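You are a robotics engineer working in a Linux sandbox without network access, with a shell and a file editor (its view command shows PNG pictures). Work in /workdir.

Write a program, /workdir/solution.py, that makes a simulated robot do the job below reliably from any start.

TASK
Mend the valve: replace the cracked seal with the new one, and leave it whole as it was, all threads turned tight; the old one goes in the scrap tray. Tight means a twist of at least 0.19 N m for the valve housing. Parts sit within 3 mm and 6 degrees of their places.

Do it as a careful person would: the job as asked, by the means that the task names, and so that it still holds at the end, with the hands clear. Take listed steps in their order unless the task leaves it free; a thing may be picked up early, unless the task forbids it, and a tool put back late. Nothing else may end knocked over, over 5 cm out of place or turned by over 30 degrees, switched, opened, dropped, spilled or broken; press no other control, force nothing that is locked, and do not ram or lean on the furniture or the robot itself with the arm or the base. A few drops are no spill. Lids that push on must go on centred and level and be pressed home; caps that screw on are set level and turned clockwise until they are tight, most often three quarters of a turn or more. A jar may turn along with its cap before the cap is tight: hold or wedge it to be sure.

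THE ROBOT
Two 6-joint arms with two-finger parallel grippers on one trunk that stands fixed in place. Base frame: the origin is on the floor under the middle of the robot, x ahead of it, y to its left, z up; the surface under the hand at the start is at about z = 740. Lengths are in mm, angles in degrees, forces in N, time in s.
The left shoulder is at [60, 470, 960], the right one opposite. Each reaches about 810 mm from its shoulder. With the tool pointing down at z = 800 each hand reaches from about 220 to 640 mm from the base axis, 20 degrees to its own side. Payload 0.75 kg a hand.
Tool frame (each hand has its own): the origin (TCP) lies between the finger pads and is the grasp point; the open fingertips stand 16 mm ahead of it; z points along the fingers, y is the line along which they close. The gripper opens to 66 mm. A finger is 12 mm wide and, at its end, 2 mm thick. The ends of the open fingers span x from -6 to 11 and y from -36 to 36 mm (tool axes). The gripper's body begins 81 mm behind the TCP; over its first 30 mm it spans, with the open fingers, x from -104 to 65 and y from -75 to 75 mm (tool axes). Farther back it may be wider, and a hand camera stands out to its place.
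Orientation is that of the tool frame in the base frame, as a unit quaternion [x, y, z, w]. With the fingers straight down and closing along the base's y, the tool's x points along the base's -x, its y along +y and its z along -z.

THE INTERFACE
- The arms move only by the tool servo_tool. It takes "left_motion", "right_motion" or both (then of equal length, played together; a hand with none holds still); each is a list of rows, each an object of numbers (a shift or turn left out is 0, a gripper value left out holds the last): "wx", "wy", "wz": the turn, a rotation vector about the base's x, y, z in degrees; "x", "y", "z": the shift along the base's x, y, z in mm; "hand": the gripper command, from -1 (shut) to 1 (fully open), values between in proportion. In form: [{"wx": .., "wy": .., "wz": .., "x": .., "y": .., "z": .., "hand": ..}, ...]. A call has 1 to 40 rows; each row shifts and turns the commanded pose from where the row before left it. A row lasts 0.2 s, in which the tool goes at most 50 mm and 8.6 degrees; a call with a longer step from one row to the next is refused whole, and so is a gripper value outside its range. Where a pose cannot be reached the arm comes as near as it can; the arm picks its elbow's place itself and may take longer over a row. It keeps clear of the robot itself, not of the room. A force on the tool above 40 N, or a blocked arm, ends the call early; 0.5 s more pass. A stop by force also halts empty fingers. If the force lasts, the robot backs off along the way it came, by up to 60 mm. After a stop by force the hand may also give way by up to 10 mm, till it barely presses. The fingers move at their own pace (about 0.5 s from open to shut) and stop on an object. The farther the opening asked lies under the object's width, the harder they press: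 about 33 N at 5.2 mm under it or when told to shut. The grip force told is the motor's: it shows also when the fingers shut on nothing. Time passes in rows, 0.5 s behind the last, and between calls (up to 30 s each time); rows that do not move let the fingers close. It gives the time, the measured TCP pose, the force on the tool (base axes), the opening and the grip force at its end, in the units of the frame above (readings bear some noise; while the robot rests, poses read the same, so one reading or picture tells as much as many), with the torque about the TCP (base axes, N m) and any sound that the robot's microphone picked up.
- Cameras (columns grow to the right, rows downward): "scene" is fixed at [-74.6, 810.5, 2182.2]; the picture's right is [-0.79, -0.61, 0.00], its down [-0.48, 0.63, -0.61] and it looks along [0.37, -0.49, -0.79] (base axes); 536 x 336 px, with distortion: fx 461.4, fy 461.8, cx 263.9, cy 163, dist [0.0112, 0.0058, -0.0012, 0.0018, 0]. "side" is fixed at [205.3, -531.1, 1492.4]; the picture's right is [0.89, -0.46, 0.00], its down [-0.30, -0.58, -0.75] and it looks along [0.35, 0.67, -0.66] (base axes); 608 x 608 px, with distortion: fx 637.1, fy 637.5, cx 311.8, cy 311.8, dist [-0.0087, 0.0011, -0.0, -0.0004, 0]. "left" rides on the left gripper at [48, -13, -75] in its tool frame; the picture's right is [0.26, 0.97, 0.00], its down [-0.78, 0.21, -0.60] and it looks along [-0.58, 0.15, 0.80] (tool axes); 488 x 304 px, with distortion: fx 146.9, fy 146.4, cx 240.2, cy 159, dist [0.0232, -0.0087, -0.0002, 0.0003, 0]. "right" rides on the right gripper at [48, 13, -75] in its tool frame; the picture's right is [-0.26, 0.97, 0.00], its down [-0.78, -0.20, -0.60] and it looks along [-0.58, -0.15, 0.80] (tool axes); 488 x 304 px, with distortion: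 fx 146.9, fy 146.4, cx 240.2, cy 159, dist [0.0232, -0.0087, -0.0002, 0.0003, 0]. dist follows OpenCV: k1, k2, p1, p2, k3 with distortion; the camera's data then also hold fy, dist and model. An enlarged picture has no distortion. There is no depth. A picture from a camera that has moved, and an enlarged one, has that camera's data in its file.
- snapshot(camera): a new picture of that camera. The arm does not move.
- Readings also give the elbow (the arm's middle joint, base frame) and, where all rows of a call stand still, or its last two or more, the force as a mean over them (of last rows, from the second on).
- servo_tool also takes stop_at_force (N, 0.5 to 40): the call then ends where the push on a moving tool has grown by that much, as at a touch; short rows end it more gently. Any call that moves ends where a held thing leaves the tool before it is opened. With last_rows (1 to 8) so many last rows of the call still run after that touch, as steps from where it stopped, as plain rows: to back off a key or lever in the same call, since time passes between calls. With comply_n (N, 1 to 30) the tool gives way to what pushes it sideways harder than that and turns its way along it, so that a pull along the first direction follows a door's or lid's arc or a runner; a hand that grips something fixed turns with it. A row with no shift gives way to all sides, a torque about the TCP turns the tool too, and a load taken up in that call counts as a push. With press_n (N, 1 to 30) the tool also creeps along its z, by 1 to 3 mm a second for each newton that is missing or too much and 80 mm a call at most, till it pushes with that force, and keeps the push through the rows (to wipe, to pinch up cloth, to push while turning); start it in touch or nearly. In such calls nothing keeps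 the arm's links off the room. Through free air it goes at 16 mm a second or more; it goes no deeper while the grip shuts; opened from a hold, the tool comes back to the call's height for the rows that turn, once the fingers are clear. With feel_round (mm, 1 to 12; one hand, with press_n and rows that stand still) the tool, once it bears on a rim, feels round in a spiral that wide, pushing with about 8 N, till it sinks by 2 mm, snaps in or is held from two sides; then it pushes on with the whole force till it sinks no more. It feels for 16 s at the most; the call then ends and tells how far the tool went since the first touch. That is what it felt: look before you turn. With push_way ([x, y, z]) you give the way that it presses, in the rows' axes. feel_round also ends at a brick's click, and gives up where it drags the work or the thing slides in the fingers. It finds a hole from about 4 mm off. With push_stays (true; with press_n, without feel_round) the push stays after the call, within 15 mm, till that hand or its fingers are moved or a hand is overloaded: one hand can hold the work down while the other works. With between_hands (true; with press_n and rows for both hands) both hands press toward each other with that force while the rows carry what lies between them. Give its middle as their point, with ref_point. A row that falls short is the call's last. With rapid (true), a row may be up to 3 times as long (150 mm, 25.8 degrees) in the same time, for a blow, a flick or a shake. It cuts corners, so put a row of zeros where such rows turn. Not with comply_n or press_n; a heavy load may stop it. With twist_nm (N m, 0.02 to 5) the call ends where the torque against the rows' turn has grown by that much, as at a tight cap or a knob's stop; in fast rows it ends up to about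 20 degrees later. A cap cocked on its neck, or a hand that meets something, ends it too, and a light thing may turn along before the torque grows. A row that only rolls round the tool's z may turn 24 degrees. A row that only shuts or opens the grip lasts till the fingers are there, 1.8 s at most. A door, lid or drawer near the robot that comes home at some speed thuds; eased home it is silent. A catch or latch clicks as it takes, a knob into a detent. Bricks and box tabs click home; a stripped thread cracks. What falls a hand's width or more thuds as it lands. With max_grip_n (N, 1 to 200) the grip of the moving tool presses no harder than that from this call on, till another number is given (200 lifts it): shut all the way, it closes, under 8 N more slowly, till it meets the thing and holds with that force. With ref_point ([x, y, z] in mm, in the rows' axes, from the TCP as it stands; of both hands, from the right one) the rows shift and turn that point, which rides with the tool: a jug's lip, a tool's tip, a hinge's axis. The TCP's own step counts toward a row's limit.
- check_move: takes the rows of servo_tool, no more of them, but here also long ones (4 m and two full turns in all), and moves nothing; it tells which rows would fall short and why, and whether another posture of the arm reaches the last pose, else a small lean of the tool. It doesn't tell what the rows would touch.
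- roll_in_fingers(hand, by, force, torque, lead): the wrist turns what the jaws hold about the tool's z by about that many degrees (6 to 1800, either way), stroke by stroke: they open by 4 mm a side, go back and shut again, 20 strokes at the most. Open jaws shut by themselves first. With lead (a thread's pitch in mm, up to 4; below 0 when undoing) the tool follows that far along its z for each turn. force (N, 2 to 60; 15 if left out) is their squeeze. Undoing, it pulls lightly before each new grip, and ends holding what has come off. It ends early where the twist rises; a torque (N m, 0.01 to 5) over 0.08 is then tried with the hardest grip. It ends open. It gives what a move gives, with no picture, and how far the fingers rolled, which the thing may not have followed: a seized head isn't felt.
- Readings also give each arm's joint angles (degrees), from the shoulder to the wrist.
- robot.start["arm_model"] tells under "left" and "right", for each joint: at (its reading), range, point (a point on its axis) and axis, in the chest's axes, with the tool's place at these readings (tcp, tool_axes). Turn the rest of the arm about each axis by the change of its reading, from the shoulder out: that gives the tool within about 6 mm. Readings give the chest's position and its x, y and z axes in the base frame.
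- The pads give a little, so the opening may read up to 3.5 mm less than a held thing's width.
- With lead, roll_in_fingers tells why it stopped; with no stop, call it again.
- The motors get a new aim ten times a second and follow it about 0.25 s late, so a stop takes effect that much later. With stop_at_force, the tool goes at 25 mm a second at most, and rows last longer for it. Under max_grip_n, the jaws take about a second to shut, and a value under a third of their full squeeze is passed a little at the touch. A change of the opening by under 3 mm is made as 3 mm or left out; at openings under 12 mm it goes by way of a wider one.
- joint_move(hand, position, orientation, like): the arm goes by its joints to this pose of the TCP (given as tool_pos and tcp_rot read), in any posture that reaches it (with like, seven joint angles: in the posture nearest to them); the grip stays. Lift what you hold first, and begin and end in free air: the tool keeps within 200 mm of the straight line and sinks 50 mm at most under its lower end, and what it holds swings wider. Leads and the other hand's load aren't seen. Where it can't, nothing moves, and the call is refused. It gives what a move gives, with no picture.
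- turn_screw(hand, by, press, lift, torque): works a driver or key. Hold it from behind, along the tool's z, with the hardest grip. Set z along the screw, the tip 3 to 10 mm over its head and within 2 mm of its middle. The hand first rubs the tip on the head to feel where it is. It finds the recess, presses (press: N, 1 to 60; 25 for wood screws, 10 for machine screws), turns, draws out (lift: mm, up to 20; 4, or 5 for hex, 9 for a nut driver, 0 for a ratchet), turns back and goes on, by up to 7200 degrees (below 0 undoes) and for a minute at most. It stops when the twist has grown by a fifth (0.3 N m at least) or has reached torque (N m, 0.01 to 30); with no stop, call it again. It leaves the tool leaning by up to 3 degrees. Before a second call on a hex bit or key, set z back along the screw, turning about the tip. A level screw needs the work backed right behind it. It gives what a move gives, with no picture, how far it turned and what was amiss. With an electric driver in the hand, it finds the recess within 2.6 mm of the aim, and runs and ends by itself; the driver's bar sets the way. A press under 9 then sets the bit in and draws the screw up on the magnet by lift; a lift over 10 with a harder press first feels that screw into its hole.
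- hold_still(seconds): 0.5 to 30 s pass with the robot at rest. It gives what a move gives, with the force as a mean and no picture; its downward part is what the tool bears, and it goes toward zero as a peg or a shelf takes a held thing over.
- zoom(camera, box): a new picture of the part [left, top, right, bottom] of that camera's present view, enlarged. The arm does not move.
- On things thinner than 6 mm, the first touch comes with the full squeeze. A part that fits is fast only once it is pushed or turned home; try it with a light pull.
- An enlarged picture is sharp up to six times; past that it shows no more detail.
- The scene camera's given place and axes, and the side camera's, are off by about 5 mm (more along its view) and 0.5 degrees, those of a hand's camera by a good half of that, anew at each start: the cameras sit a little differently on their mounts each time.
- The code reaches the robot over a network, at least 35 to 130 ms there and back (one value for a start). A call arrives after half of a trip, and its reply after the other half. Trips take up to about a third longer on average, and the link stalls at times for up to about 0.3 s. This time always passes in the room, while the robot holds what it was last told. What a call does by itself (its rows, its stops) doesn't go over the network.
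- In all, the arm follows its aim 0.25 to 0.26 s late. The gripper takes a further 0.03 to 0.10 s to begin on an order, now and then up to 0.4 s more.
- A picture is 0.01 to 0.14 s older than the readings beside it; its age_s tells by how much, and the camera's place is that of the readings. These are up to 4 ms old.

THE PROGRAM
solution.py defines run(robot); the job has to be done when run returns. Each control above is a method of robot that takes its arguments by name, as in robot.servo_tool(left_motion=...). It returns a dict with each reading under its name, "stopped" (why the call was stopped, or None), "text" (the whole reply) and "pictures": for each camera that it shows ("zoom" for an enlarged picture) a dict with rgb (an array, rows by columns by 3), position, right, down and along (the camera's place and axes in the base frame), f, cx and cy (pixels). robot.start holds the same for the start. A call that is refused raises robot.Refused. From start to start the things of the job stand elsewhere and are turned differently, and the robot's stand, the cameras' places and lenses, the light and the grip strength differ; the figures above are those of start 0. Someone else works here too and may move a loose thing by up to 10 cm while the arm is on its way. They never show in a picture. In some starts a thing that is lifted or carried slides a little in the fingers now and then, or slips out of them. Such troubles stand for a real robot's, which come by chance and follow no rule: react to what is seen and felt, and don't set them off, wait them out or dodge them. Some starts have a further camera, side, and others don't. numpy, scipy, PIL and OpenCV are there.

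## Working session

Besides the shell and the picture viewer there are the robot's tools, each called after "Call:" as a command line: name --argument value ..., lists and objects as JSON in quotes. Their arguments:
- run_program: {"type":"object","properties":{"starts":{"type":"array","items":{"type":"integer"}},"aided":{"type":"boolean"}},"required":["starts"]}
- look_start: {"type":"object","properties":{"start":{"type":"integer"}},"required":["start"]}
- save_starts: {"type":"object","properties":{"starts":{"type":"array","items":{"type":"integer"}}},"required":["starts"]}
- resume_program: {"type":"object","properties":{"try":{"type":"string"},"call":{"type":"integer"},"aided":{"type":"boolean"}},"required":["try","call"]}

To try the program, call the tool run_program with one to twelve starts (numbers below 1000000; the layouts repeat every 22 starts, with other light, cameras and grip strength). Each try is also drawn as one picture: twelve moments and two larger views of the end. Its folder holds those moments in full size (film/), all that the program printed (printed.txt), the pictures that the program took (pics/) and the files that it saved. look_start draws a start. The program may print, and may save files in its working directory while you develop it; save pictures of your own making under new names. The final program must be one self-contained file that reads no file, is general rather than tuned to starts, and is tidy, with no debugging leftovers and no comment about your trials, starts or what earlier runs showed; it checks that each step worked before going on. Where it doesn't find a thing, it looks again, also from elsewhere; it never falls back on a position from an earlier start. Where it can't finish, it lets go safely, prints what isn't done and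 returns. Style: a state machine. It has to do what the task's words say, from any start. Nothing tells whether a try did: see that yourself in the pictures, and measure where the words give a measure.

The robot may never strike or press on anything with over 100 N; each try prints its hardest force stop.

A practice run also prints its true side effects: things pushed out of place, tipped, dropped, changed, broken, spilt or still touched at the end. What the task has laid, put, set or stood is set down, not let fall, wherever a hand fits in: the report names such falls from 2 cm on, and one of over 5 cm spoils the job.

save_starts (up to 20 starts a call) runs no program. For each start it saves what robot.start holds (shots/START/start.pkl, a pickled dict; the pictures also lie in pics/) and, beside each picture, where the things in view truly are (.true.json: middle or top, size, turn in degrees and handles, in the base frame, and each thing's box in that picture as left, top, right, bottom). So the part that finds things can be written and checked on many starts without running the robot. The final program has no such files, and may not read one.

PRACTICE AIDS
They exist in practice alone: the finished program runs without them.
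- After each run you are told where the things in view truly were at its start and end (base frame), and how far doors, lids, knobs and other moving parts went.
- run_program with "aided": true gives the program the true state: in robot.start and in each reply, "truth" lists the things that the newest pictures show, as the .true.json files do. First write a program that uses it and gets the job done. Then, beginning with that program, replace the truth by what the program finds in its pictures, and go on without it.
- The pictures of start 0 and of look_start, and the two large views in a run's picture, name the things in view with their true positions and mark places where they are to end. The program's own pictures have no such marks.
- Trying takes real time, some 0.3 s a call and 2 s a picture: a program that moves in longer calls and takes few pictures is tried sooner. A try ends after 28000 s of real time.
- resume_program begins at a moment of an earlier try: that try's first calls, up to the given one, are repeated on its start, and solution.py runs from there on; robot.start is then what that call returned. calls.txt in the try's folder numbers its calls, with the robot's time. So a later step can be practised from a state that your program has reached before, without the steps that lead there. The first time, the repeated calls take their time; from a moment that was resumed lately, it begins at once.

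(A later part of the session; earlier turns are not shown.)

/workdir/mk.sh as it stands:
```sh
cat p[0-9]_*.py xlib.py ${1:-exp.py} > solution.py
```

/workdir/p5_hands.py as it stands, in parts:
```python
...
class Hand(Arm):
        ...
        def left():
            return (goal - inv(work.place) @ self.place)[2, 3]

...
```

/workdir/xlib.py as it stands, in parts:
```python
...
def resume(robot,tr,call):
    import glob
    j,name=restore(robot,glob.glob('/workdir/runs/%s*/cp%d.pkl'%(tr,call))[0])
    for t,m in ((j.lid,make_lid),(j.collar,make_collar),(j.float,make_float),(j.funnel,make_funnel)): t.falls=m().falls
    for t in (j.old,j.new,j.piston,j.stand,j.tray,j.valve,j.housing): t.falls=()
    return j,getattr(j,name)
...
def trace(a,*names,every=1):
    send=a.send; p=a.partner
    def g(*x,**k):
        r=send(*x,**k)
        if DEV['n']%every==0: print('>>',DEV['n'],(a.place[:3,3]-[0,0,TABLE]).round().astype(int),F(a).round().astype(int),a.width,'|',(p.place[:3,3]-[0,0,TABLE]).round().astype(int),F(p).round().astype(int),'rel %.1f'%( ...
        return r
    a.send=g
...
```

Call:
run_program --starts '[64,65,66,67,68,69,70,71,72,73,74,75]' --aided true

```text
start 64: the program ran to its end; ended at 1130 s after 600 calls; force stops 0; side effects: none; picture: runs/088_start64/film.png
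truly, at the start (base frame, mm): valve piston middle [470.0, 260.0, 822.0], turned -90.0 degrees; new seal middle [448.0, 4.0, 762.0], turned -60.0 degrees; valve housing middle [470.0, 260.0, 804.0], turned -90.0 degrees; housing lid middle [470.0, 260.0, 845.0], turned -90.0 degrees; overflow funnel middle [470.0, 260.0, 884.0], turned -90.0 degrees; scrap top [470.0, -230.0, 744.0], turned -90.0 degrees; seal stand middle [448.0, 4.0, 753.0], turned -60.0 degrees; scrap tray middle [470.0, -230.0, 752.0], turned -90.0 degrees
truly, at the end (base frame, mm): valve piston middle [469.0, 260.0, 822.0], turned -97.0 degrees; new seal middle [470.0, 260.0, 789.0], turned -47.0 degrees; valve housing middle [470.0, 260.0, 804.0], turned -90.0 degrees; housing lid middle [470.0, 260.0, 845.0], turned -115.0 degrees; overflow funnel middle [469.0, 260.0, 884.0], turned -96.0 degrees; cracked seal middle [470.0, -231.0, 746.0], turned 135.0 degrees; scrap top [470.0, -230.0, 744.0], turned -90.0 degrees; scrap tray middle [470.0, -230.0, 752.0], turned -90.0 degrees; seal stand middle [448.0, 4.0, 753.0], turned -60.0 degrees
== leave call 598 t 1124.5
END ok

start 65: the program ran to its end; ended at 1162 s after 589 calls; force stops 0; side effects: none; picture: runs/088_start65/film.png
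truly, at the start (base frame, mm): valve piston middle [520.0, 210.0, 822.0], turned -90.0 degrees; new seal middle [424.0, -82.0, 762.0], turned -104.0 degrees; valve housing middle [520.0, 210.0, 804.0], turned -90.0 degrees; housing lid middle [520.0, 210.0, 845.0], turned -90.0 degrees; overflow funnel middle [520.0, 210.0, 884.0], turned -90.0 degrees; scrap top [520.0, -280.0, 744.0], turned -90.0 degrees; seal stand middle [424.0, -82.0, 753.0], turned -104.0 degrees; scrap tray middle [520.0, -280.0, 752.0], turned -90.0 degrees; leaflet middle [716.0, -1.0, 873.0], turned -85.0 degrees
truly, at the end (base frame, mm): valve piston middle [520.0, 210.0, 822.0], turned -85.0 degrees; new seal middle [519.0, 210.0, 789.0], turned -107.0 degrees; valve housing middle [520.0, 210.0, 804.0], turned -90.0 degrees; housing lid middle [520.0, 210.0, 845.0], turned -107.0 degrees; overflow funnel middle [520.0, 210.0, 884.0], turned -93.0 degrees; cracked seal middle [519.0, -281.0, 746.0], turned 149.0 degrees; scrap top [520.0, -280.0, 744.0], turned -90.0 degrees; scrap tray middle [520.0, -280.0, 752.0], turned -90.0 degrees; seal stand middle [423.0, -81.0, 753.0], turned -104.0 degrees
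== leave call 587 t 1155.3
END ok

start 66: the program ran to its end; ended at 1129 s after 568 calls; force stops 2, the hardest at 40 N; side effects: none; picture: runs/088_start66/film.png
truly, at the start (base frame, mm): valve piston middle [570.0, 260.0, 822.0], turned -90.0 degrees; new seal middle [489.0, 21.0, 762.0], turned -112.0 degrees; valve housing middle [570.0, 260.0, 804.0], turned -90.0 degrees; housing lid middle [570.0, 260.0, 845.0], turned -90.0 degrees; overflow funnel middle [570.0, 260.0, 884.0], turned -90.0 degrees; scrap top [570.0, -230.0, 744.0], turned -90.0 degrees; seal stand middle [489.0, 21.0, 753.0], turned -112.0 degrees
truly, at the end (base frame, mm): valve piston middle [570.0, 260.0, 822.0], turned -99.0 degrees; new seal middle [571.0, 260.0, 789.0], turned -112.0 degrees; valve housing middle [570.0, 260.0, 804.0], turned -90.0 degrees; housing lid middle [570.0, 260.0, 845.0], turned -112.0 degrees; overflow funnel middle [570.0, 260.0, 884.0], turned -94.0 degrees; cracked seal middle [571.0, -235.0, 746.0], turned 135.0 degrees; scrap top [570.0, -235.0, 744.0], turned -90.0 degrees; scrap tray middle [570.0, -235.0, 752.0], turned -90.0 degrees; seal stand middle [488.0, 21.0, 753.0], turned -112.0 degrees
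== leave call 566 t 1121.9
END ok

start 67: the program ran to its end; ended at 1110 s after 571 calls; force stops 0; side effects: none; picture: runs/088_start67/film.png
truly, at the start (base frame, mm): valve piston middle [520.0, 310.0, 822.0], turned -90.0 degrees; new seal middle [532.0, 38.0, 762.0], turned -80.0 degrees; backing collar middle [520.0, 310.0, 799.0], turned -90.0 degrees; valve housing middle [520.0, 310.0, 804.0], turned -90.0 degrees; housing lid middle [520.0, 310.0, 845.0], turned -90.0 degrees; overflow funnel middle [520.0, 310.0, 884.0], turned -90.0 degrees; cracked seal middle [520.0, 310.0, 789.0], turned -90.0 degrees; scrap top [520.0, -180.0, 744.0], turned -90.0 degrees; scrap tray middle [520.0, -180.0, 752.0], turned -90.0 degrees
truly, at the end (base frame, mm): valve piston middle [519.0, 310.0, 822.0], turned -91.0 degrees; new seal middle [519.0, 310.0, 789.0], turned -75.0 degrees; backing collar middle [519.0, 310.0, 799.0], turned -112.0 degrees; valve housing middle [520.0, 310.0, 804.0], turned -90.0 degrees; housing lid middle [520.0, 310.0, 845.0], turned -116.0 degrees; overflow funnel middle [519.0, 310.0, 884.0], turned -90.0 degrees; cracked seal middle [519.0, -181.0, 746.0], turned 135.0 degrees; scrap top [520.0, -180.0, 744.0], turned -90.0 degrees; scrap tray middle [520.0, -180.0, 752.0], turned -90.0 degrees; seal stand middle [532.0, 38.0, 753.0], turned -80.0 degrees
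== leave call 569 t 1104.3
END ok

start 68: the program ran to its end; ended at 1118 s after 593 calls; force stops 0; side effects: none; picture: runs/088_start68/film.png
truly, at the start (base frame, mm): valve piston middle [470.0, 210.0, 822.0], turned -90.0 degrees; new seal middle [435.0, -19.0, 762.0], turned -57.0 degrees; valve housing middle [470.0, 210.0, 804.0], turned -90.0 degrees; housing lid middle [470.0, 210.0, 845.0], turned -90.0 degrees; overflow funnel middle [470.0, 210.0, 884.0], turned -90.0 degrees; cracked seal middle [470.0, 210.0, 789.0], turned -90.0 degrees; scrap top [470.0, -280.0, 744.0], turned -90.0 degrees; seal stand middle [435.0, -19.0, 753.0], turned -57.0 degrees; scrap tray middle [470.0, -280.0, 752.0], turned -90.0 degrees; leaflet middle [675.0, 165.0, 873.0], turned -77.0 degrees
truly, at the end (base frame, mm): valve piston middle [470.0, 210.0, 822.0], turned -84.0 degrees; new seal middle [469.0, 211.0, 789.0], turned -46.0 degrees; valve housing middle [470.0, 210.0, 804.0], turned -90.0 degrees; housing lid middle [470.0, 210.0, 845.0], turned -120.0 degrees; overflow funnel middle [470.0, 210.0, 884.0], turned -91.0 degrees; cracked seal middle [470.0, -280.0, 746.0], turned 152.0 degrees; scrap top [470.0, -280.0, 744.0], turned -90.0 degrees; scrap tray middle [470.0, -280.0, 752.0], turned -90.0 degrees; seal stand middle [435.0, -18.0, 753.0], turned -57.0 degrees
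== leave call 591 t 1112.2
END ok

start 69: the program ran to its end; ended at 1189 s after 591 calls; force stops 0; side effects: none; picture: runs/088_start69/film.png
truly, at the start (base frame, mm): valve piston middle [520.0, 310.0, 822.0], turned -90.0 degrees; new seal middle [368.0, 131.0, 762.0], turned -86.0 degrees; valve housing middle [520.0, 310.0, 804.0], turned -90.0 degrees; housing lid middle [520.0, 310.0, 845.0], turned -90.0 degrees; overflow funnel middle [520.0, 310.0, 884.0], turned -90.0 degrees; scrap top [520.0, -180.0, 744.0], turned -90.0 degrees; seal stand middle [368.0, 131.0, 753.0], turned -86.0 degrees; scrap tray middle [520.0, -180.0, 752.0], turned -90.0 degrees
truly, at the end (base frame, mm): valve piston middle [519.0, 310.0, 822.0], turned -92.0 degrees; new seal middle [519.0, 310.0, 789.0], turned -56.0 degrees; backing collar middle [518.0, 311.0, 799.0], turned -124.0 degrees; valve housing middle [520.0, 310.0, 804.0], turned -90.0 degrees; housing lid middle [520.0, 310.0, 845.0], turned -123.0 degrees; overflow funnel middle [519.0, 310.0, 884.0], turned -94.0 degrees; cracked seal middle [521.0, -179.0, 746.0], turned 135.0 degrees; scrap top [520.0, -180.0, 744.0], turned -90.0 degrees; scrap tray middle [520.0, -180.0, 752.0], turned -90.0 degrees; seal stand middle [367.0, 131.0, 753.0], turned -86.0 degrees
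== leave call 589 t 1182.4
END ok

start 70: the program ran to its end; ended at 1184 s after 604 calls; force stops 1, the hardest at 40 N; side effects: none; picture: runs/088_start70/film.png
truly, at the start (base frame, mm): valve piston middle [520.0, 310.0, 822.0], turned -90.0 degrees; new seal middle [493.0, 149.0, 762.0], turned -58.0 degrees; valve housing middle [520.0, 310.0, 804.0], turned -90.0 degrees; housing lid middle [520.0, 310.0, 845.0], turned -90.0 degrees; overflow funnel middle [520.0, 310.0, 884.0], turned -90.0 degrees; scrap top [520.0, -180.0, 744.0], turned -90.0 degrees; seal stand middle [493.0, 149.0, 753.0], turned -58.0 degrees; scrap tray middle [520.0, -180.0, 752.0], turned -90.0 degrees
truly, at the end (base frame, mm): valve piston middle [520.0, 310.0, 822.0], turned -96.0 degrees; new seal middle [520.0, 310.0, 789.0], turned -43.0 degrees; valve housing middle [520.0, 310.0, 804.0], turned -90.0 degrees; housing lid middle [520.0, 310.0, 845.0], turned -124.0 degrees; overflow funnel middle [520.0, 310.0, 884.0], turned -92.0 degrees; cracked seal middle [520.0, -180.0, 746.0], turned 135.0 degrees; scrap top [520.0, -180.0, 744.0], turned -90.0 degrees; scrap tray middle [520.0, -180.0, 752.0], turned -90.0 degrees; seal stand middle [493.0, 149.0, 753.0], turned -58.0 degrees
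== leave call 602 t 1177.5
END ok

start 71: the program ran to its end; ended at 1151 s after 572 calls; force stops 0; side effects: none; picture: runs/088_start71/film.png
truly, at the start (base frame, mm): valve piston middle [570.0, 310.0, 822.0], turned -90.0 degrees; new seal middle [438.0, 92.0, 762.0], turned -63.0 degrees; valve housing middle [570.0, 310.0, 804.0], turned -90.0 degrees; housing lid middle [570.0, 310.0, 845.0], turned -90.0 degrees; overflow funnel middle [570.0, 310.0, 884.0], turned -90.0 degrees; scrap top [570.0, -180.0, 744.0], turned -90.0 degrees; seal stand middle [438.0, 92.0, 753.0], turned -63.0 degrees; scrap tray middle [570.0, -180.0, 752.0], turned -90.0 degrees
truly, at the end (base frame, mm): valve piston middle [570.0, 310.0, 822.0], turned -93.0 degrees; new seal middle [571.0, 310.0, 789.0], turned -34.0 degrees; backing collar middle [570.0, 311.0, 799.0], turned -112.0 degrees; valve housing middle [570.0, 310.0, 804.0], turned -90.0 degrees; housing lid middle [570.0, 310.0, 845.0], turned -123.0 degrees; overflow funnel middle [570.0, 310.0, 884.0], turned -90.0 degrees; cracked seal middle [570.0, -183.0, 746.0], turned 136.0 degrees; scrap top [570.0, -183.0, 744.0], turned -90.0 degrees; scrap tray middle [570.0, -183.0, 752.0], turned -90.0 degrees; seal stand middle [438.0, 92.0, 753.0], turned -63.0 degrees
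== leave call 570 t 1144.8
END ok

start 72: the program ran to its end; ended at 1123 s after 567 calls; force stops 0; side effects: none; picture: runs/088_start72/film.png
truly, at the start (base frame, mm): valve piston middle [470.0, 310.0, 822.0], turned -90.0 degrees; new seal middle [427.0, 78.0, 762.0], turned -80.0 degrees; valve housing middle [470.0, 310.0, 804.0], turned -90.0 degrees; housing lid middle [470.0, 310.0, 845.0], turned -90.0 degrees; overflow funnel middle [470.0, 310.0, 884.0], turned -90.0 degrees; scrap top [470.0, -180.0, 744.0], turned -90.0 degrees; seal stand middle [427.0, 78.0, 753.0], turned -80.0 degrees; scrap tray middle [470.0, -180.0, 752.0], turned -90.0 degrees
truly, at the end (base frame, mm): valve piston middle [469.0, 310.0, 822.0], turned -102.0 degrees; backing collar middle [469.0, 310.0, 799.0], turned -125.0 degrees; valve float middle [469.0, 310.0, 819.0], turned -125.0 degrees; valve housing middle [470.0, 310.0, 804.0], turned -90.0 degrees; housing lid middle [470.0, 310.0, 845.0], turned -125.0 degrees; overflow funnel middle [469.0, 310.0, 884.0], turned -93.0 degrees; cracked seal middle [470.0, -180.0, 746.0], turned 136.0 degrees; scrap top [470.0, -180.0, 744.0], turned -90.0 degrees; scrap tray middle [470.0, -180.0, 752.0], turned -90.0 degrees; seal stand middle [427.0, 78.0, 753.0], turned -80.0 degrees
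TROUBLE thread_collar call 247 the collar is not where it was ['put_on_tube', 'fetch', 'pick']
== leave call 565 t 1117.0
END ok

start 73: the program ran to its end; ended at 1111 s after 567 calls; force stops 0; side effects: none; picture: runs/088_start73/film.png
truly, at the start (base frame, mm): valve piston middle [570.0, 260.0, 822.0], turned -90.0 degrees; new seal middle [466.0, -18.0, 762.0], turned -128.0 degrees; valve housing middle [570.0, 260.0, 804.0], turned -90.0 degrees; housing lid middle [570.0, 260.0, 845.0], turned -90.0 degrees; overflow funnel middle [570.0, 260.0, 884.0], turned -90.0 degrees; scrap top [570.0, -230.0, 744.0], turned -90.0 degrees; seal stand middle [466.0, -18.0, 753.0], turned -128.0 degrees
truly, at the end (base frame, mm): valve piston middle [569.0, 260.0, 822.0], turned -102.0 degrees; new seal middle [569.0, 260.0, 789.0], turned -121.0 degrees; valve housing middle [570.0, 260.0, 804.0], turned -90.0 degrees; housing lid middle [570.0, 260.0, 845.0], turned -114.0 degrees; overflow funnel middle [569.0, 260.0, 884.0], turned -94.0 degrees; cracked seal middle [569.0, -231.0, 746.0], turned 135.0 degrees; scrap top [570.0, -230.0, 744.0], turned -90.0 degrees; scrap tray middle [570.0, -230.0, 752.0], turned -90.0 degrees; seal stand middle [466.0, -19.0, 753.0], turned -128.0 degrees
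== leave call 565 t 1104.5
END ok

start 74: the program ran to its end; ended at 793 s after 356 calls; force stops 1, the hardest at 40 N; side effects: none; picture: runs/088_start74/film.png
truly, at the start (base frame, mm): valve piston middle [570.0, 310.0, 822.0], turned -90.0 degrees; new seal middle [420.0, 140.0, 762.0], turned -113.0 degrees; backing collar middle [570.0, 310.0, 799.0], turned -90.0 degrees; valve housing middle [570.0, 310.0, 804.0], turned -90.0 degrees; housing lid middle [570.0, 310.0, 845.0], turned -90.0 degrees; overflow funnel middle [570.0, 310.0, 884.0], turned -90.0 degrees; cracked seal middle [570.0, 310.0, 789.0], turned -90.0 degrees; scrap top [570.0, -180.0, 744.0], turned -90.0 degrees; seal stand middle [420.0, 140.0, 753.0], turned -113.0 degrees; scrap tray middle [570.0, -180.0, 752.0], turned -90.0 degrees
truly, at the end (base frame, mm): valve piston middle [533.0, 688.0, 793.0], turned -59.0 degrees; new seal middle [420.0, 140.0, 762.0], turned -113.0 degrees; backing collar middle [342.0, 629.0, 748.0], turned -67.0 degrees; valve float middle [480.0, 518.0, 752.0], turned -97.0 degrees; valve housing middle [570.0, 310.0, 804.0], turned -90.0 degrees; housing lid middle [372.0, 519.0, 749.0], turned -86.0 degrees; overflow funnel middle [423.0, 589.0, 759.0], turned -54.0 degrees; cracked seal middle [533.0, 688.0, 802.0], turned -97.0 degrees; scrap top [570.0, -180.0, 744.0], turned -90.0 degrees; scrap tray middle [570.0, -180.0, 752.0], turned -90.0 degrees; seal stand middle [420.0, 140.0, 753.0], turned -113.0 degrees
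TROUBLE strip call 187 the cracked seal has slipped out of the left hand ['logged_shove', 'shove', 'press']
TROUBLE strip call 211 the cracked seal has slipped out of the left hand ['logged_shove', 'shove', 'press']
TROUBLE strip call 233 the cracked seal has slipped out of the left hand ['logged_shove', 'shove', 'press']
TROUBLE strip call 254 the cracked seal has slipped out of the left hand ['logged_shove', 'shove', 'press']
TROUBLE strip call 276 the cracked seal has slipped out of the left hand ['logged_shove', 'shove', 'press']
TROUBLE strip call 295 the fingers missed the cracked seal ['grasp', 'logged_close', 'close_on']
TROUBLE strip call 306 the fingers missed the cracked seal ['grasp', 'logged_close', 'close_on']
TROUBLE strip call 321 the fingers missed the cracked seal ['grasp', 'logged_close', 'close_on']
TROUBLE strip call 329 the fingers missed the cracked seal ['grasp', 'logged_close', 'close_on']
== give_up
END Trouble('the fingers missed the cracked seal')

start 75: the program ran to its end; ended at 1114 s after 575 calls; force stops 0; side effects: none; picture: runs/088_start75/film.png
truly, at the start (base frame, mm): valve piston middle [520.0, 360.0, 822.0], turned -90.0 degrees; new seal middle [436.0, 167.0, 762.0], turned -58.0 degrees; valve housing middle [520.0, 360.0, 804.0], turned -90.0 degrees; housing lid middle [520.0, 360.0, 845.0], turned -90.0 degrees; overflow funnel middle [520.0, 360.0, 884.0], turned -90.0 degrees; scrap top [520.0, -130.0, 744.0], turned -90.0 degrees
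truly, at the end (base frame, mm): valve piston middle [520.0, 360.0, 822.0], turned -90.0 degrees; new seal middle [519.0, 360.0, 789.0], turned -33.0 degrees; valve housing middle [520.0, 360.0, 804.0], turned -90.0 degrees; housing lid middle [520.0, 360.0, 845.0], turned -114.0 degrees; overflow funnel middle [520.0, 360.0, 884.0], turned -86.0 degrees; cracked seal middle [520.0, -128.0, 746.0], turned 134.0 degrees; scrap top [520.0, -130.0, 744.0], turned -90.0 degrees; scrap tray middle [520.0, -130.0, 752.0], turned -90.0 degrees; seal stand middle [435.0, 167.0, 753.0], turned -58.0 degrees
== leave call 573 t 1107.5
END ok
```

```bash
cd /workdir && grep -n "== strip" runs/088_start74/full.txt | head -20; awk '/== strip call 1[5-9][0-9]/{f=1} f' runs/088_start74/full.txt | head -130; cat hs.py; cat cmp.py
```

```text
32:== strip call 83 t 216.0
39:== strip call 102 t 262.5
46:== strip call 123 t 324.2
53:== strip call 142 t 385.0
59:== strip call 164 t 430.7
69:== strip call 193 t 470.4
78:== strip call 217 t 508.3
87:== strip call 239 t 544.8
96:== strip call 260 t 578.5
105:== strip call 282 t 614.7
110:== strip call 298 t 651.5
115:== strip call 309 t 677.5
120:== strip call 324 t 710.7
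== strip call 164 t 430.7
   #32 l piston 0.93 n228 [ 0.4 -0.4 -0.  -0.2 -0.2] err [ 1.3 -0.4  0.6] tilt 0.3/1
   close cracked seal at [ 0.3 -0.2 -4.8] -> [ 0.4 -0.1 -4.7] w 47.6 F [-0.6  3.1 -2. ] [-1.4  3.3 -0.4]
   ! call 180 servo_tool  stopped in row 2 (left hand): the force on the tool passed its limit at 40 N (the readings 
   ! call 187 servo_tool  stopped in row 1 (left hand): the held thing left the tool; the commanded pose is now the  
TROUBLE strip call 187 the cracked seal has slipped out of the left hand ['logged_shove', 'shove', 'press']
== recover call 187 t 463.7
== find_lost call 190 t 468.2
   #33 l piston 0.67 n137 [ 0.3 -0.3 -0.1  0.6 -0.4] err [ 1.6 -0.1 -0.3] tilt 3.6/3
   gauge cracked seal True 42.8 err [ 1.4 -0.6  0.5] tilt 3.6/13
== strip call 193 t 470.4
   #34 l piston 0.84 n217 [-1.5  0.6  0.3  0.5  0.7] err [ 0.4 -0.5  0.4] tilt 1.1/1
   close cracked seal at [-0.   0.4 -4.2] -> [-0.   0.5 -4.4] w 48.6 F [ 1.1 -1.8 -0.1] [-0.4  1.5  0.3]
   ! call 211 servo_tool  stopped in row 2 (left hand): the held thing left the tool; the commanded pose is now the  
TROUBLE strip call 211 the cracked seal has slipped out of the left hand ['logged_shove', 'shove', 'press']
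== recover call 211 t 501.2
== find_lost call 214 t 506.1
   #35 l piston 0.68 n136 [-0.8  0.8  0.1 -2.2  1.9] err [-0.2  0.7  0. ] tilt 5.3/5
   gauge cracked seal True 53.2 err [-0.  -0.1 -4.8] tilt 5.3/19
== strip call 217 t 508.3
   #36 l piston 0.78 n205 [ 3.3 -1.1 -0.4 -0.6 -1.5] err [ 2.  -0.4  0.7] tilt 1.7/1
   close cracked seal at [ 0.5 -0.3 -3.6] -> [ 0.4 -0.6 -3.6] w 47.3 F [-2.   2.8 -1.9] [-5.7  5.8 -0.1]
   ! call 233 servo_tool  stopped in row 2 (left hand): the held thing left the tool; the commanded pose is now the  
TROUBLE strip call 233 the cracked seal has slipped out of the left hand ['logged_shove', 'shove', 'press']
== recover call 233 t 537.5
== find_lost call 236 t 542.7
   #37 l piston 0.67 n132 [-1.5 -0.1  1.1  1.2 -1. ] err [ 1.1 -0.6 -0.1] tilt 2.2/1
   gauge cracked seal True 54.7 err [ 1.  -0.5 -4.3] tilt 2.2/16
== strip call 239 t 544.8
   #38 l piston 0.66 n173 [ 1.9  0.9 -0.4  0.4 -1. ] err [ 2.1 -0.1 -0.4] tilt 3.0/1
   close cracked seal at [ 0.1  0.7 -3.7] -> [ 0.1  1.  -3.6] w 45.2 F [ 0.   2.  -1.5] [-2.   3.7  0.3]
   ! call 254 servo_tool  stopped in row 2 (left hand): the held thing left the tool; the commanded pose is now the  
TROUBLE strip call 254 the cracked seal has slipped out of the left hand ['logged_shove', 'shove', 'press']
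== recover call 254 t 571.2
== find_lost call 257 t 576.3
   #39 l piston 0.67 n134 [-2.2 -1.   1.8  1.9 -0.3] err [ 1.  -0.4  1. ] tilt 2.9/2
   gauge cracked seal True 53.1 err [ 0.9 -0.3 -6. ] tilt 2.9/15
== strip call 260 t 578.5
   #40 l piston 0.65 n175 [ 2.4  1.7 -0.3  0.8 -0.9] err [ 2.5  0.  -0. ] tilt 0.7/1
   close cracked seal at [ 0.2 -0.3 -3.8] -> [ 0.4 -0.1 -3.8] w 45.9 F [-1.   0.8 -1.8] [-1.4  2.6  0.9]
   ! call 276 servo_tool  stopped in row 2 (left hand): the held thing left the tool; the commanded pose is now the  
TROUBLE strip call 276 the cracked seal has slipped out of the left hand ['logged_shove', 'shove', 'press']
== recover call 276 t 607.5
== find_lost call 279 t 612.4
   #41 l piston 0.66 n135 [-2.4  1.9  1.7  1.1  0.9] err [1.5 1.5 0.4] tilt 2.3/4
   gauge cracked seal True 64.4 err [0.8 0.8 4.8] tilt 2.3/18
== strip call 282 t 614.7
   #42 l piston 0.73 n210 [-0.8 -1.1 -0.2 -0.6  0.5] err [ 0.1  0.9 -0.1] tilt 1.7/2
   close cracked seal at [-0.2 -0.4 -4.4] -> [-1.2 -1.3 -4.4] w 35.4 F [ 3.  -2.4  0.5] [ 2.3 -3.2  0.3]
TROUBLE strip call 295 the fingers missed the cracked seal ['grasp', 'logged_close', 'close_on']
== recover call 295 t 645.2
== strip call 298 t 651.5
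   #43 l piston 0.65 n201 [-0.7 -0.4  0.3 -4.   2.3] err [-0.1  1.2  1.4] tilt 5.8/6
   close cracked seal at [-0.3 -0.4 -3.5] -> [-0.9 -0.9 -3.5] w 35.4 F [-1.9  1.8 -1.1] [ 1.7 -2.3  0.8]
TROUBLE strip call 306 the fingers missed the cracked seal ['grasp', 'logged_close', 'close_on']
== recover call 306 t 671.5
== strip call 309 t 677.5
   #44 l piston 0.66 n190 [ 0.1 -0.  -0.5 -2.7  1.2] err [-0.3  1.2  0.2] tilt 2.5/3
   close cracked seal at [ 0.3 -0.4 -2.7] -> [-0.3 -1.2 -2.5] w 35.4 F [-2.6  3.5 -3.6] [ 1.  -0.8 -0.9]
TROUBLE strip call 321 the fingers missed the cracked seal ['grasp', 'logged_close', 'close_on']
== recover call 321 t 704.6
== strip call 324 t 710.7
   #45 l piston 0.66 n197 [-0.1 -0.4 -0.  -4.   2.1] err [-0.2  0.9  0.9] tilt 6.7/7
   close cracked seal at [-0.1 -0.9 -4.4] -> [-0.5 -1.5 -4. ] w 35.4 F [-2.9  2.2 -3.1] [ 0.4 -2.  -1.9]
TROUBLE strip call 329 the fingers missed the cracked seal ['grasp', 'logged_close', 'close_on']
== give_up
   #46 l piston 0.67 n177 [-0.6 -0.1 -0.5 -2.   1.1] err [-0.4  0.9  0.8] tilt 2.2/3
   close piston at [ 1.5  3.3 86.4] -> [ 1.8  3.3 86.4] w 22.8 F [ 5.  -3.6  0.9] [ 4.6 -4.6  0.8]
   #47 l piston 0.48 n114 [ 2.3  1.4 -0.1  0.5 -1.2] err [-0.7  1.8  1.1] tilt 1.4/1
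   #48 l piston 0.50 n106 [ 2.2  1.4 -0.   0.5 -1.2] err [-0.7  1.8  1.1] tilt 1.4/1
   #49 l piston 0.65 n181 [-2.5  0.2  1.5  0.6  0.7] err [-2.5  2.6  1.5] tilt 0.9/0
not done: seal home, lid home, funnel home, housing tight, old seal scrapped
Traceback (most recent call last):
  File "solution.py", line 1853, in run
    try: test(robot)
         ~~~~^^^^^^^
  File "solution.py", line 1917, in test
    drive(setup(robot))
    ~~~~~^^^^^^^^^^^^^^
  File "solution.py", line 1877, in drive
    try: state(); state=j.next_state()
         ~~~~~^^
  File "solution.py", line 1567, in strip
    hand.grasp(ring, twist=twist)
    ~~~~~~~~~~^^^^^^^^^^^^^^^^^^^
  File "solution.py", line 1162, in grasp
    self.close_on(thing)
    ~~~~~~~~~~~~~^^^^^^^
  File "solution.py", line 1891, in logged_close
    try: return _close(self,thing,*a,**k)
                ~~~~~~^^^^^^^^^^^^^^^^^^^
  File "solution.py", line 1137, in close_on
    raise Trouble(f"the fingers missed the {thing.name}")
<run_path>.Trouble: the fingers missed the cracked seal
import sys,glob,re
d=sorted(glob.glob('runs/'+sys.argv[1]))[-1]; a,b=int(sys.argv[2]),int(sys.argv[3]); st=int(sys.argv[4]) if len(sys.argv)>4 else 1
for l in open(d+'/hist.txt').read().split('\n'):
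    n=int(l.split()[0])
    if a<=n<=b and (n-a)%st==0: print(re.sub(r'\.([ \]])',r'\1',re.sub(r' +',' ',l.replace('servo ','').replace('[ ','['))))
# cmp.py run:idx,idx ... -> pics/a.png
from dev import *
ims=[];lab=[]
for a in sys.argv[1:]:
    r,ix=a.split(':'); d=sorted(glob.glob('runs/'+r))[-1]; L=pickle.load(open(d+'/log.pkl','rb'))
    for i in eval('['+ix+']'):
        e=L[i]; im=e['rgb'].copy()
        if e.get('marks') is not None:
            for u,g in zip(e['marks'],e['good']): cv2.circle(im,tuple(int(v) for v in np.clip(u,-999,999)*16),14,(255,0,255) if g else (255,255,0),-1,cv2.LINE_AA,4)
        ims.append(im);lab.append('%s #%d %s c%s'%(d.split('start')[-1],i%len(L),e['tag'],e.get('n')))
sheet(ims,3,'pics/a.png',1,lab)
```

View /workdir/runs/088_start74/film.png

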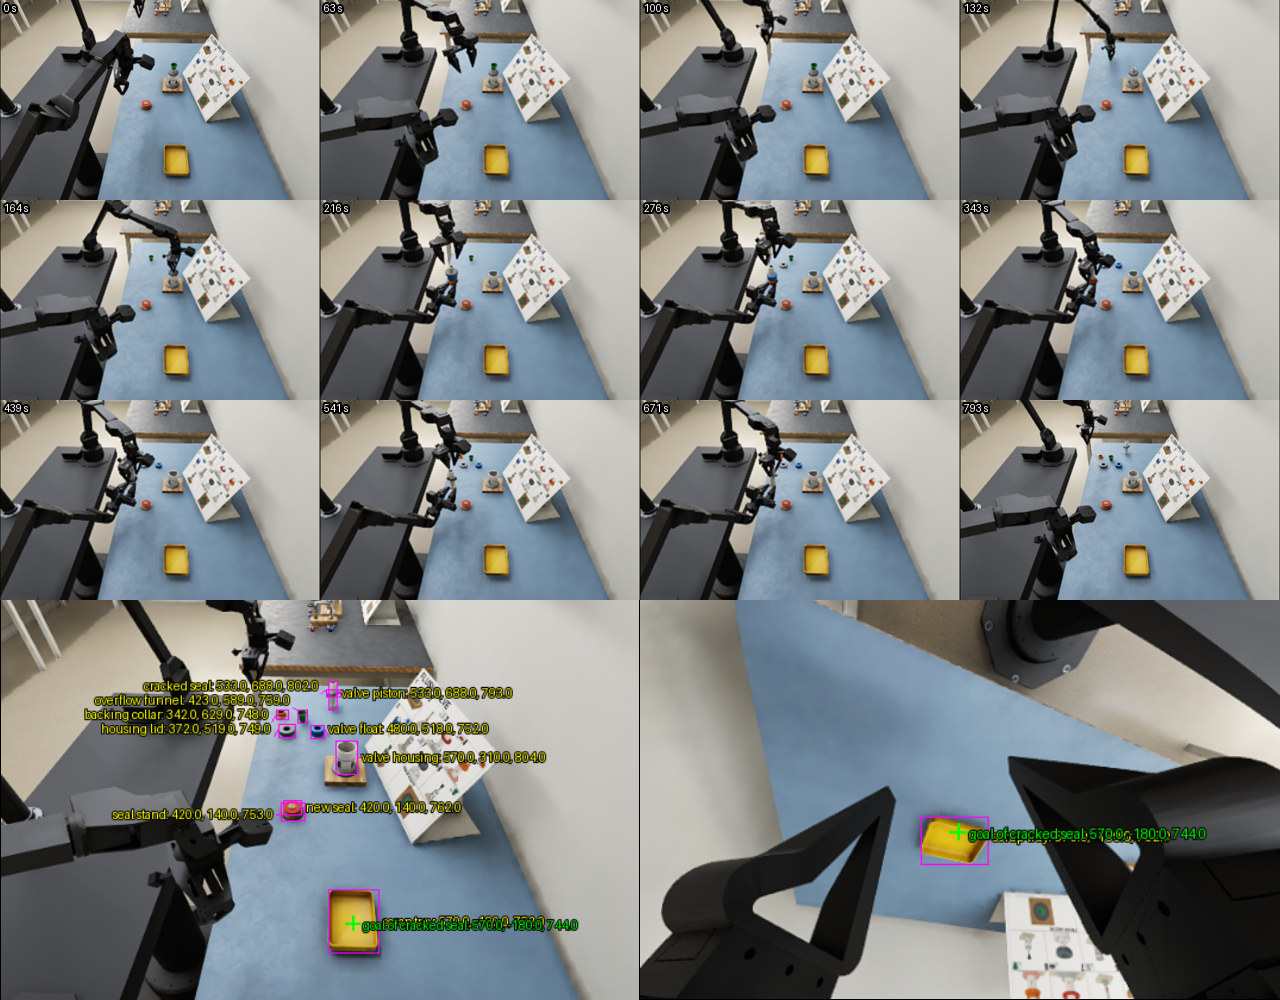

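```bash
cd /workdir && python3 cmp.py '088_start74:31,32,33,34,35,36,37,41,42' && python3 hs.py 088_start74 150 235; sed -n 50,60p runs/088_start74/full.txt
```

```text
150 t412.0 [362.2 130.7 201.2] F[-7 9 -6] w65.6 | [333.9 130.2 173.3] F[0 -0 1] w30.6
151 t414.4 [362.6 130 202 ] F[-7 7 0] w48.6 | [334.4 130 173.5] F[0 -0 0] w30.6
152 t416.8 [361.8 129.7 202.3] F[-4 2 1] w48.6 | [334 130.1 173.7] F[1 1 -1] w30.6
153 t417.8 [360.6 130.3 203.8] F[-2 1 -11] w48.6 | [333.1 130.3 175.3] F[0 2 -0] w30.6
154 t418.9 [361 130.1 205.1] F[ 4 -3 -10] w48.6 | [333.3 130 176.1] F[1 1 3] w30.6
155 t419.9 [361 130.1 206.7] F[-3 4 -19] w48.6 | [333.5 130.3 177.9] F[-0 0 7] w30.6
156 t420.9 [361.3 129.7 207.5] F[ 0 1 -18] w48.6 | [333.7 129.7 178.6] F[1 4 9] w30.6
157 t421.9 [361.9 129.3 208.5] F[-2 2 -23] w48.6 | [334.7 129.6 179.3] F[3 4 8] w30.6
158 t422.9 [363 128.2 213.2] F[-10 10 -19] w48.6 | [335.5 129 179.6] F[0 1 12] w30.6
159 t423.9 [363.9 127.3 219 ] F[-11 12 -20] w48.6 | [336.1 128.8 179.2] F[3 4 11] w30.6
160 t425.0 [364.1 127.4 217.5] F[6 -6 -0] w48.6 | [336.3 129.1 178 ] F[0 -4 3] w30.6
161 t426.4 [363.4 127.7 217.6] F[4 -5 2] w66.0 | [335.2 129.7 177.8] F[-0 0 1] w30.6
162 t430.7 [363.2 129.4 318.6] F[4 -3 3] w66.0 | [334.8 129.7 177.4] F[-0 -0 1] w30.6
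165 t433.1 [363.3 127.8 320.2] F[2 -3 1] w66.0 | [334.7 129.8 177.3] F[1 -0 1] w30.6
167 t439.1 [362.2 128.5 219 ] F[-3 2 -2] w66.0 | [334.2 129.8 177 ] F[0 -1 0] w30.6
168 t441.1 [363 128.2 211.6] F[-1 3 -2] w66.0 | [334.2 129.9 176.9] F[-0 0 0] w30.6
169 t443.6 [363.1 128.1 211.7] F[-1 3 -0] w47.6 | [334.2 129.8 177 ] F[-0 -1 0] w30.6
170 t446.0 [363.6 127.1 211.8] F[2 0 0] w47.6 | [334.9 129.6 177.2] F[0 -0 0] w30.6
171 t447.0 [363.2 127.3 214 ] F[-6 8 -12] w47.6 | [334.6 129.7 178.7] F[1 1 1] w30.6
172 t448.0 [363.3 126.8 215.9] F[-4 4 -14] w47.6 | [334.8 129.6 180.8] F[-3 -5 6] w30.6
173 t449.1 [363.5 126.5 217.4] F[-3 5 -18] w47.6 | [334.9 129.1 182.4] F[-0 -1 8] w30.6
174 t450.1 [363.7 126.6 221.6] F[ 0 1 -17] w47.6 | [335.4 129 186.3] F[1 -0 10] w30.6
175 t451.1 [364.5 125.7 227.1] F[-14 18 -21] w47.6 | [336.8 128.6 188 ] F[2 1 11] w30.6
176 t452.1 [366 124.8 232.1] F[-16 19 -20] w47.6 | [337.9 128.4 188.3] F[2 1 13] w30.6
177 t453.2 [366.2 124.9 236.9] F[-16 18 -22] w47.3 | [338.2 128.3 191.6] F[4 4 11] w30.6
178 t454.2 [367.2 123.8 242.8] F[-8 11 -27] w47.3 | [339.6 127.4 193 ] F[2 2 17] w30.6
179 t455.3 [368.2 122.4 246.4] F[-17 21 -24] w47.3 | [340.8 126.8 196.7] F[1 -2 17] w30.6
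180 t456.4 [369.7 121.3 248.9] F[ 9 -11 10] w47.3 | [341.5 126.3 195.6] F[0 -2 -0] w30.6
181 t457.4 [369.6 121.8 248.7] F[-1 0 -20] w47.3 | [341.3 126.4 195.1] F[-2 -8 17] w30.6
182 t458.4 [369.3 121.8 249.1] F[ 4 -6 -16] w47.3 | [341.4 126.5 195.3] F[2 -4 17] w30.6
183 t459.7 [369.7 121.6 248.3] F[16 -17 -12] w47.3 | [341.6 126.4 194.3] F[-1 -9 20] w30.6
184 t460.7 [370.4 121.3 246.8] F[17 -18 -15] w47.3 | [342.8 126.1 192.3] F[-0 -6 20] w30.6
185 t461.7 [371.8 121 246.7] F[16 -20 -15] w47.3 | [343.1 125.7 191.6] F[0 -6 23] w30.6
186 t462.7 [370.9 121.5 247.6] F[ 0 -0 -31] w47.6 | [342.4 126 190.3] F[5 4 21] w30.6
187 t463.7 [372 120.4 281.6] F[4 -4 3] w0.0 | [333.9 124 139.7] F[-1 -1 1] w30.6
188 t465.1 [371.9 120.5 281.5] F[4 -3 4] w29.9 | [333.9 124 139.8] F[-1 -0 1] w30.6
189 t466.8 [371.9 120.5 281.4] F[3 -4 3] w29.9 | [334 124 139.8] F[-0 -2 3] w30.6
190 t468.2 [371.9 120.6 281.4] F[1 -0 -0] w66.0 | [334 124 139.8] F[-2 0 1] w30.6
191 t470.4 [367.4 131.4 297.3] F[0 -0 -2] w66.0 | [334 124 139.8] F[-0 -0 0] w30.6
194 t474.1 [361.4 128.4 350.1] F[-3 5 -4] w66.0 | [334.1 124 139.8] F[0 -0 1] w30.6
195 t476.2 [361.4 128.3 350.5] F[-3 4 -4] w66.0 | [331.9 127.2 162.4] F[6 11 -7] w30.6
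196 t478.2 [360.5 127.9 304.8] F[2 -2 0] w66.0 | [331.8 127 162.5] F[4 10 -7] w30.6
198 t483.6 [359.8 126.3 218.1] F[-2 2 -3] w66.0 | [331.5 127.2 163.1] F[0 1 -4] w30.6
199 t485.6 [359.9 126.3 213 ] F[1 -2 -0] w66.0 | [331.6 127.2 163.5] F[0 3 -3] w30.6
200 t488.1 [359.9 126.4 213.2] F[-0 2 0] w48.6 | [331.5 127.2 163.8] F[1 2 -4] w30.6
201 t490.5 [360.4 126 213.5] F[5 -5 2] w48.6 | [331.8 127 164.1] F[0 2 -3] w30.6
202 t491.5 [359.5 126.6 215 ] F[-3 2 -12] w48.6 | [330.9 127.7 165.6] F[2 6 -4] w30.6
203 t492.5 [359 126.8 215.9] F[ 4 -5 -10] w48.6 | [330.6 127.7 166.4] F[1 3 -0] w30.6
204 t493.5 [358.6 126.4 217 ] F[12 -13 -7] w48.6 | [330.3 127.5 167.3] F[3 7 -1] w30.6
205 t494.6 [358.9 126.1 219.4] F[-1 1 -19] w48.6 | [330.8 126.9 169.6] F[2 5 4] w30.6
206 t495.6 [360 125.4 224.8] F[-0 4 -22] w48.6 | [332.1 126.7 174.7] F[3 5 8] w30.6
207 t496.6 [360.7 124.4 232 ] F[-12 14 -21] w48.6 | [332.9 126.6 177.2] F[4 7 11] w30.6
208 t497.6 [361.5 123.8 241.1] F[-14 17 -21] w48.6 | [333.7 126.3 179 ] F[2 4 13] w30.6
209 t498.6 [361.5 123.9 246.7] F[-16 18 -22] w48.6 | [333.5 126.5 181.5] F[0 0 14] w30.6
210 t499.6 [361.4 123.9 250.7] F[-16 18 -24] w48.3 | [333.1 126.4 183.4] F[-1 -6 18] w30.6
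211 t501.2 [361.7 121.1 276.5] F[4 -4 2] w0.0 | [331.3 124.6 151.8] F[-1 -2 -1] w30.6
212 t502.6 [361.7 121.3 276.4] F[4 -4 3] w29.9 | [331.3 124.7 151.8] F[-0 -1 -0] w30.6
213 t504.6 [361.5 122.4 292.5] F[-6 6 -6] w29.9 | [331.3 124.7 151.8] F[0 -2 -1] w30.6
214 t506.1 [361.6 122.5 292.7] F[-1 1 -1] w66.0 | [331.3 124.7 151.7] F[-1 -1 0] w30.6
215 t508.3 [363.7 127.7 309.6] F[-8 8 -9] w66.0 | [331.4 124.7 151.7] F[0 -1 -0] w30.6
218 t512.0 [360.1 127.1 348.9] F[-6 7 -7] w66.0 | [331.4 124.8 151.6] F[0 -1 -0] w30.6
219 t513.9 [360.1 127 349.3] F[-2 2 -3] w66.0 | [333.7 125.8 168.1] F[-0 -2 0] w30.6
220 t515.9 [360.9 127 311.7] F[-8 8 -8] w66.0 | [333.7 125.8 168.9] F[-1 -2 2] w30.6
222 t521.5 [361.8 125.1 236.2] F[-8 8 -6] w66.0 | [333.9 125.9 169.4] F[-1 -1 1] w30.6
223 t522.9 [362.2 125.4 236.6] F[-4 4 -4] w66.0 | [333.9 125.9 169.6] F[-1 -1 1] w30.6
224 t524.9 [362.8 125.1 230.9] F[-2 3 -2] w66.0 | [333.9 125.9 169.6] F[0 0 0] w30.6
225 t527.4 [362.7 124.9 231.3] F[-6 6 -0] w47.3 | [333.9 126 170 ] F[-0 0 2] w30.3
226 t529.8 [362.4 124.6 231.7] F[-2 3 0] w47.3 | [334.3 125.8 170.4] F[1 1 -1] w30.3
227 t530.8 [362 125 233.5] F[-2 1 -11] w47.3 | [333.6 126.7 172 ] F[-4 -7 4] w30.3
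228 t531.9 [361.8 125.4 234.4] F[ 1 -1 -12] w47.3 | [333.5 126.6 173 ] F[-3 -5 6] w30.3
229 t532.9 [361.7 125 237 ] F[ 6 -8 -11] w47.3 | [333.6 126.4 175.1] F[0 4 5] w30.3
230 t533.9 [361.6 124.9 238.1] F[-0 3 -21] w47.3 | [333.5 126.2 176.3] F[4 9 6] w30.3
231 t534.9 [361.1 124.5 241 ] F[-1 4 -24] w47.3 | [333.5 126.3 178.7] F[-2 -0 12] w30.3
232 t535.9 [363.1 126.3 244.2] F[-2 7 -26] w46.6 | [334.7 126 179.9] F[-2 -4 13] w30.3
233 t537.5 [364.5 119.9 256.5] F[-1 2 0] w22.1 | [334.3 123.3 150.3] F[-1 -5 1] w29.9
234 t538.9 [364.6 119.8 256.5] F[-0 1 -0] w30.3 | [334.4 123.3 150.4] F[-3 -3 2] w29.9
235 t541.3 [364.3 120.5 289.4] F[-2 1 -3] w30.3 | [334.4 123.4 150.5] F[-1 -2 0] w29.9
== park call 132 t 356.7
   #28 l collar 0.90 n296 [-0.2  0.3  0.2  0.2 -0.2] err [-1.2  2.   0.3] tilt 0.5/1
   #29 l collar 0.99 n285 [ 0.   0.  -0.1  0.3  0. ] err [-0.4  2.6 -0.1] tilt 0.3/0
== strip call 142 t 385.0
   #30 l piston 0.92 n221 [ 0.4 -0.5 -0.4 -0.3 -0.2] err [ 0.6 -0.3  0.2] tilt 0.4/0
   close cracked seal at [-0.1  1.5 -0.9] -> [-0.3  1.  -0.2] w 48.6 F [-6.8  8.7 -5.9] [-6.6  6.6  0.1]
   shove 8 calls, short -2.0 F [ 5.6 -6.3 -0.1] work moved [ 2.5 -0.9  4.3]
   #31 l piston 0.98 n137 [ 0.1 -0.1  0.4  0.1 -0.5] err [ 0.3 -0.3  0.7] tilt 0.3/1
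   gauge cracked seal True 28.4 err [ 0.3 -0.2  0.1] tilt 0.3/1
== strip call 164 t 430.7
   #32 l piston 0.93 n228 [ 0.4 -0.4 -0.  -0.2 -0.2] err [ 1.3 -0.4  0.6] tilt 0.3/1
```

View /workdir/pics/a.png

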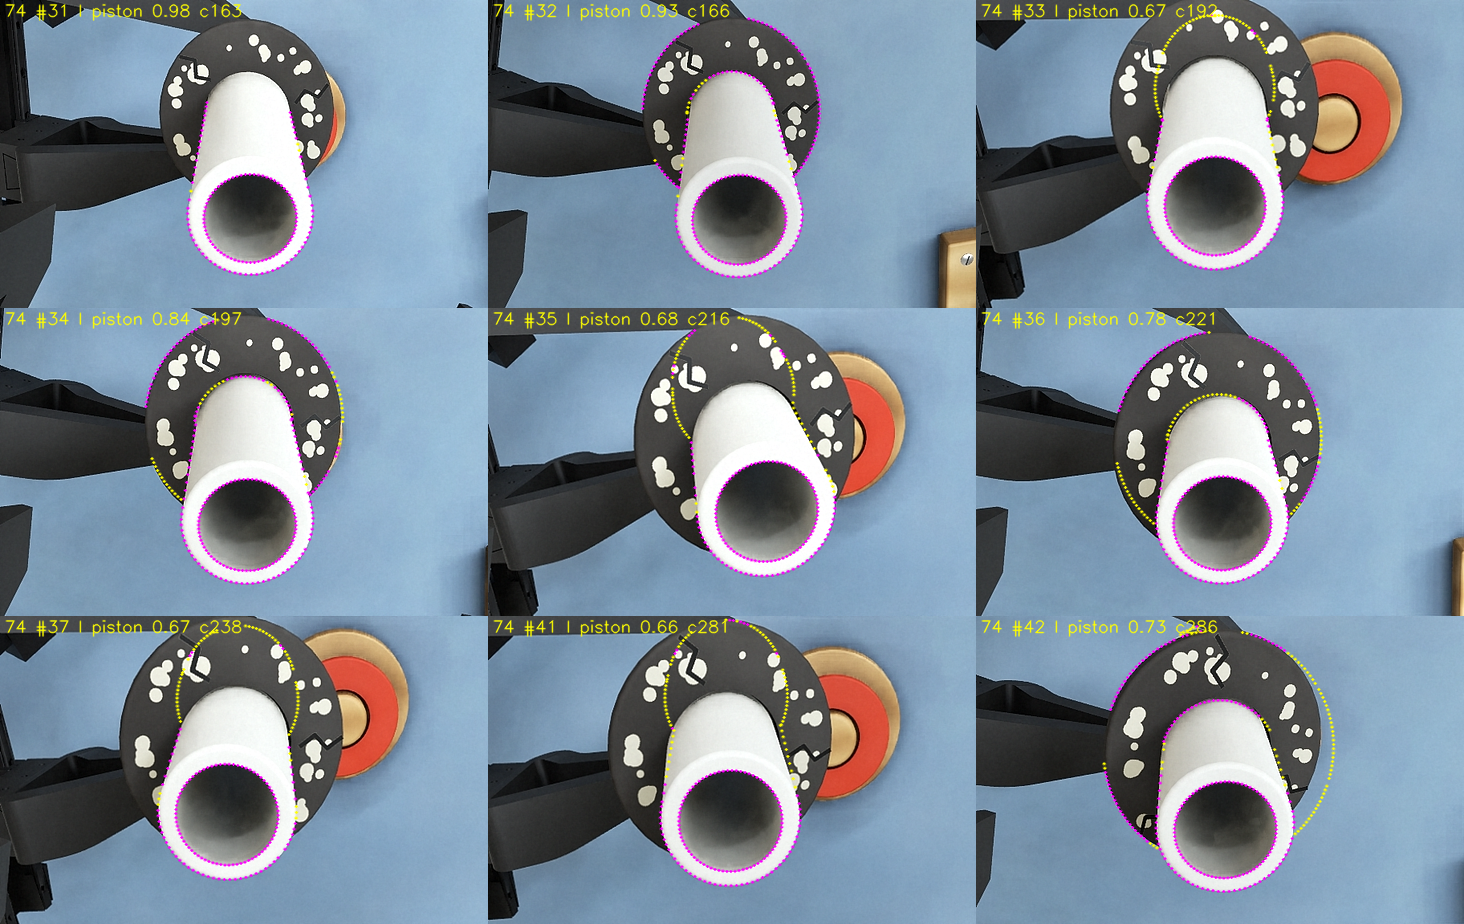

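```bash
cd /workdir && sed -n 168,172p runs/088_start74/calls.txt | cut -c1-400; cat > exp.py <<'E'
def test(robot):
    j,s=resume(robot,'088_start74',164)
    print('>> ff',j.right.reply['right_finger_force'])
    c=j.left.close_on
    def close(*a,**k):
        c(*a,**k); print('>> ff',j.left.reply['left_finger_force'],j.left.width); trace(j.left,'cracked seal','piston')
    j.left.close_on=close
    s()
E
sh mk.sh
```

```text
168 441.1 s servo_tool
169 443.6 s servo_tool
170 446.0 s servo_tool
171 447.0 s servo_tool
172 448.0 s servo_tool
```

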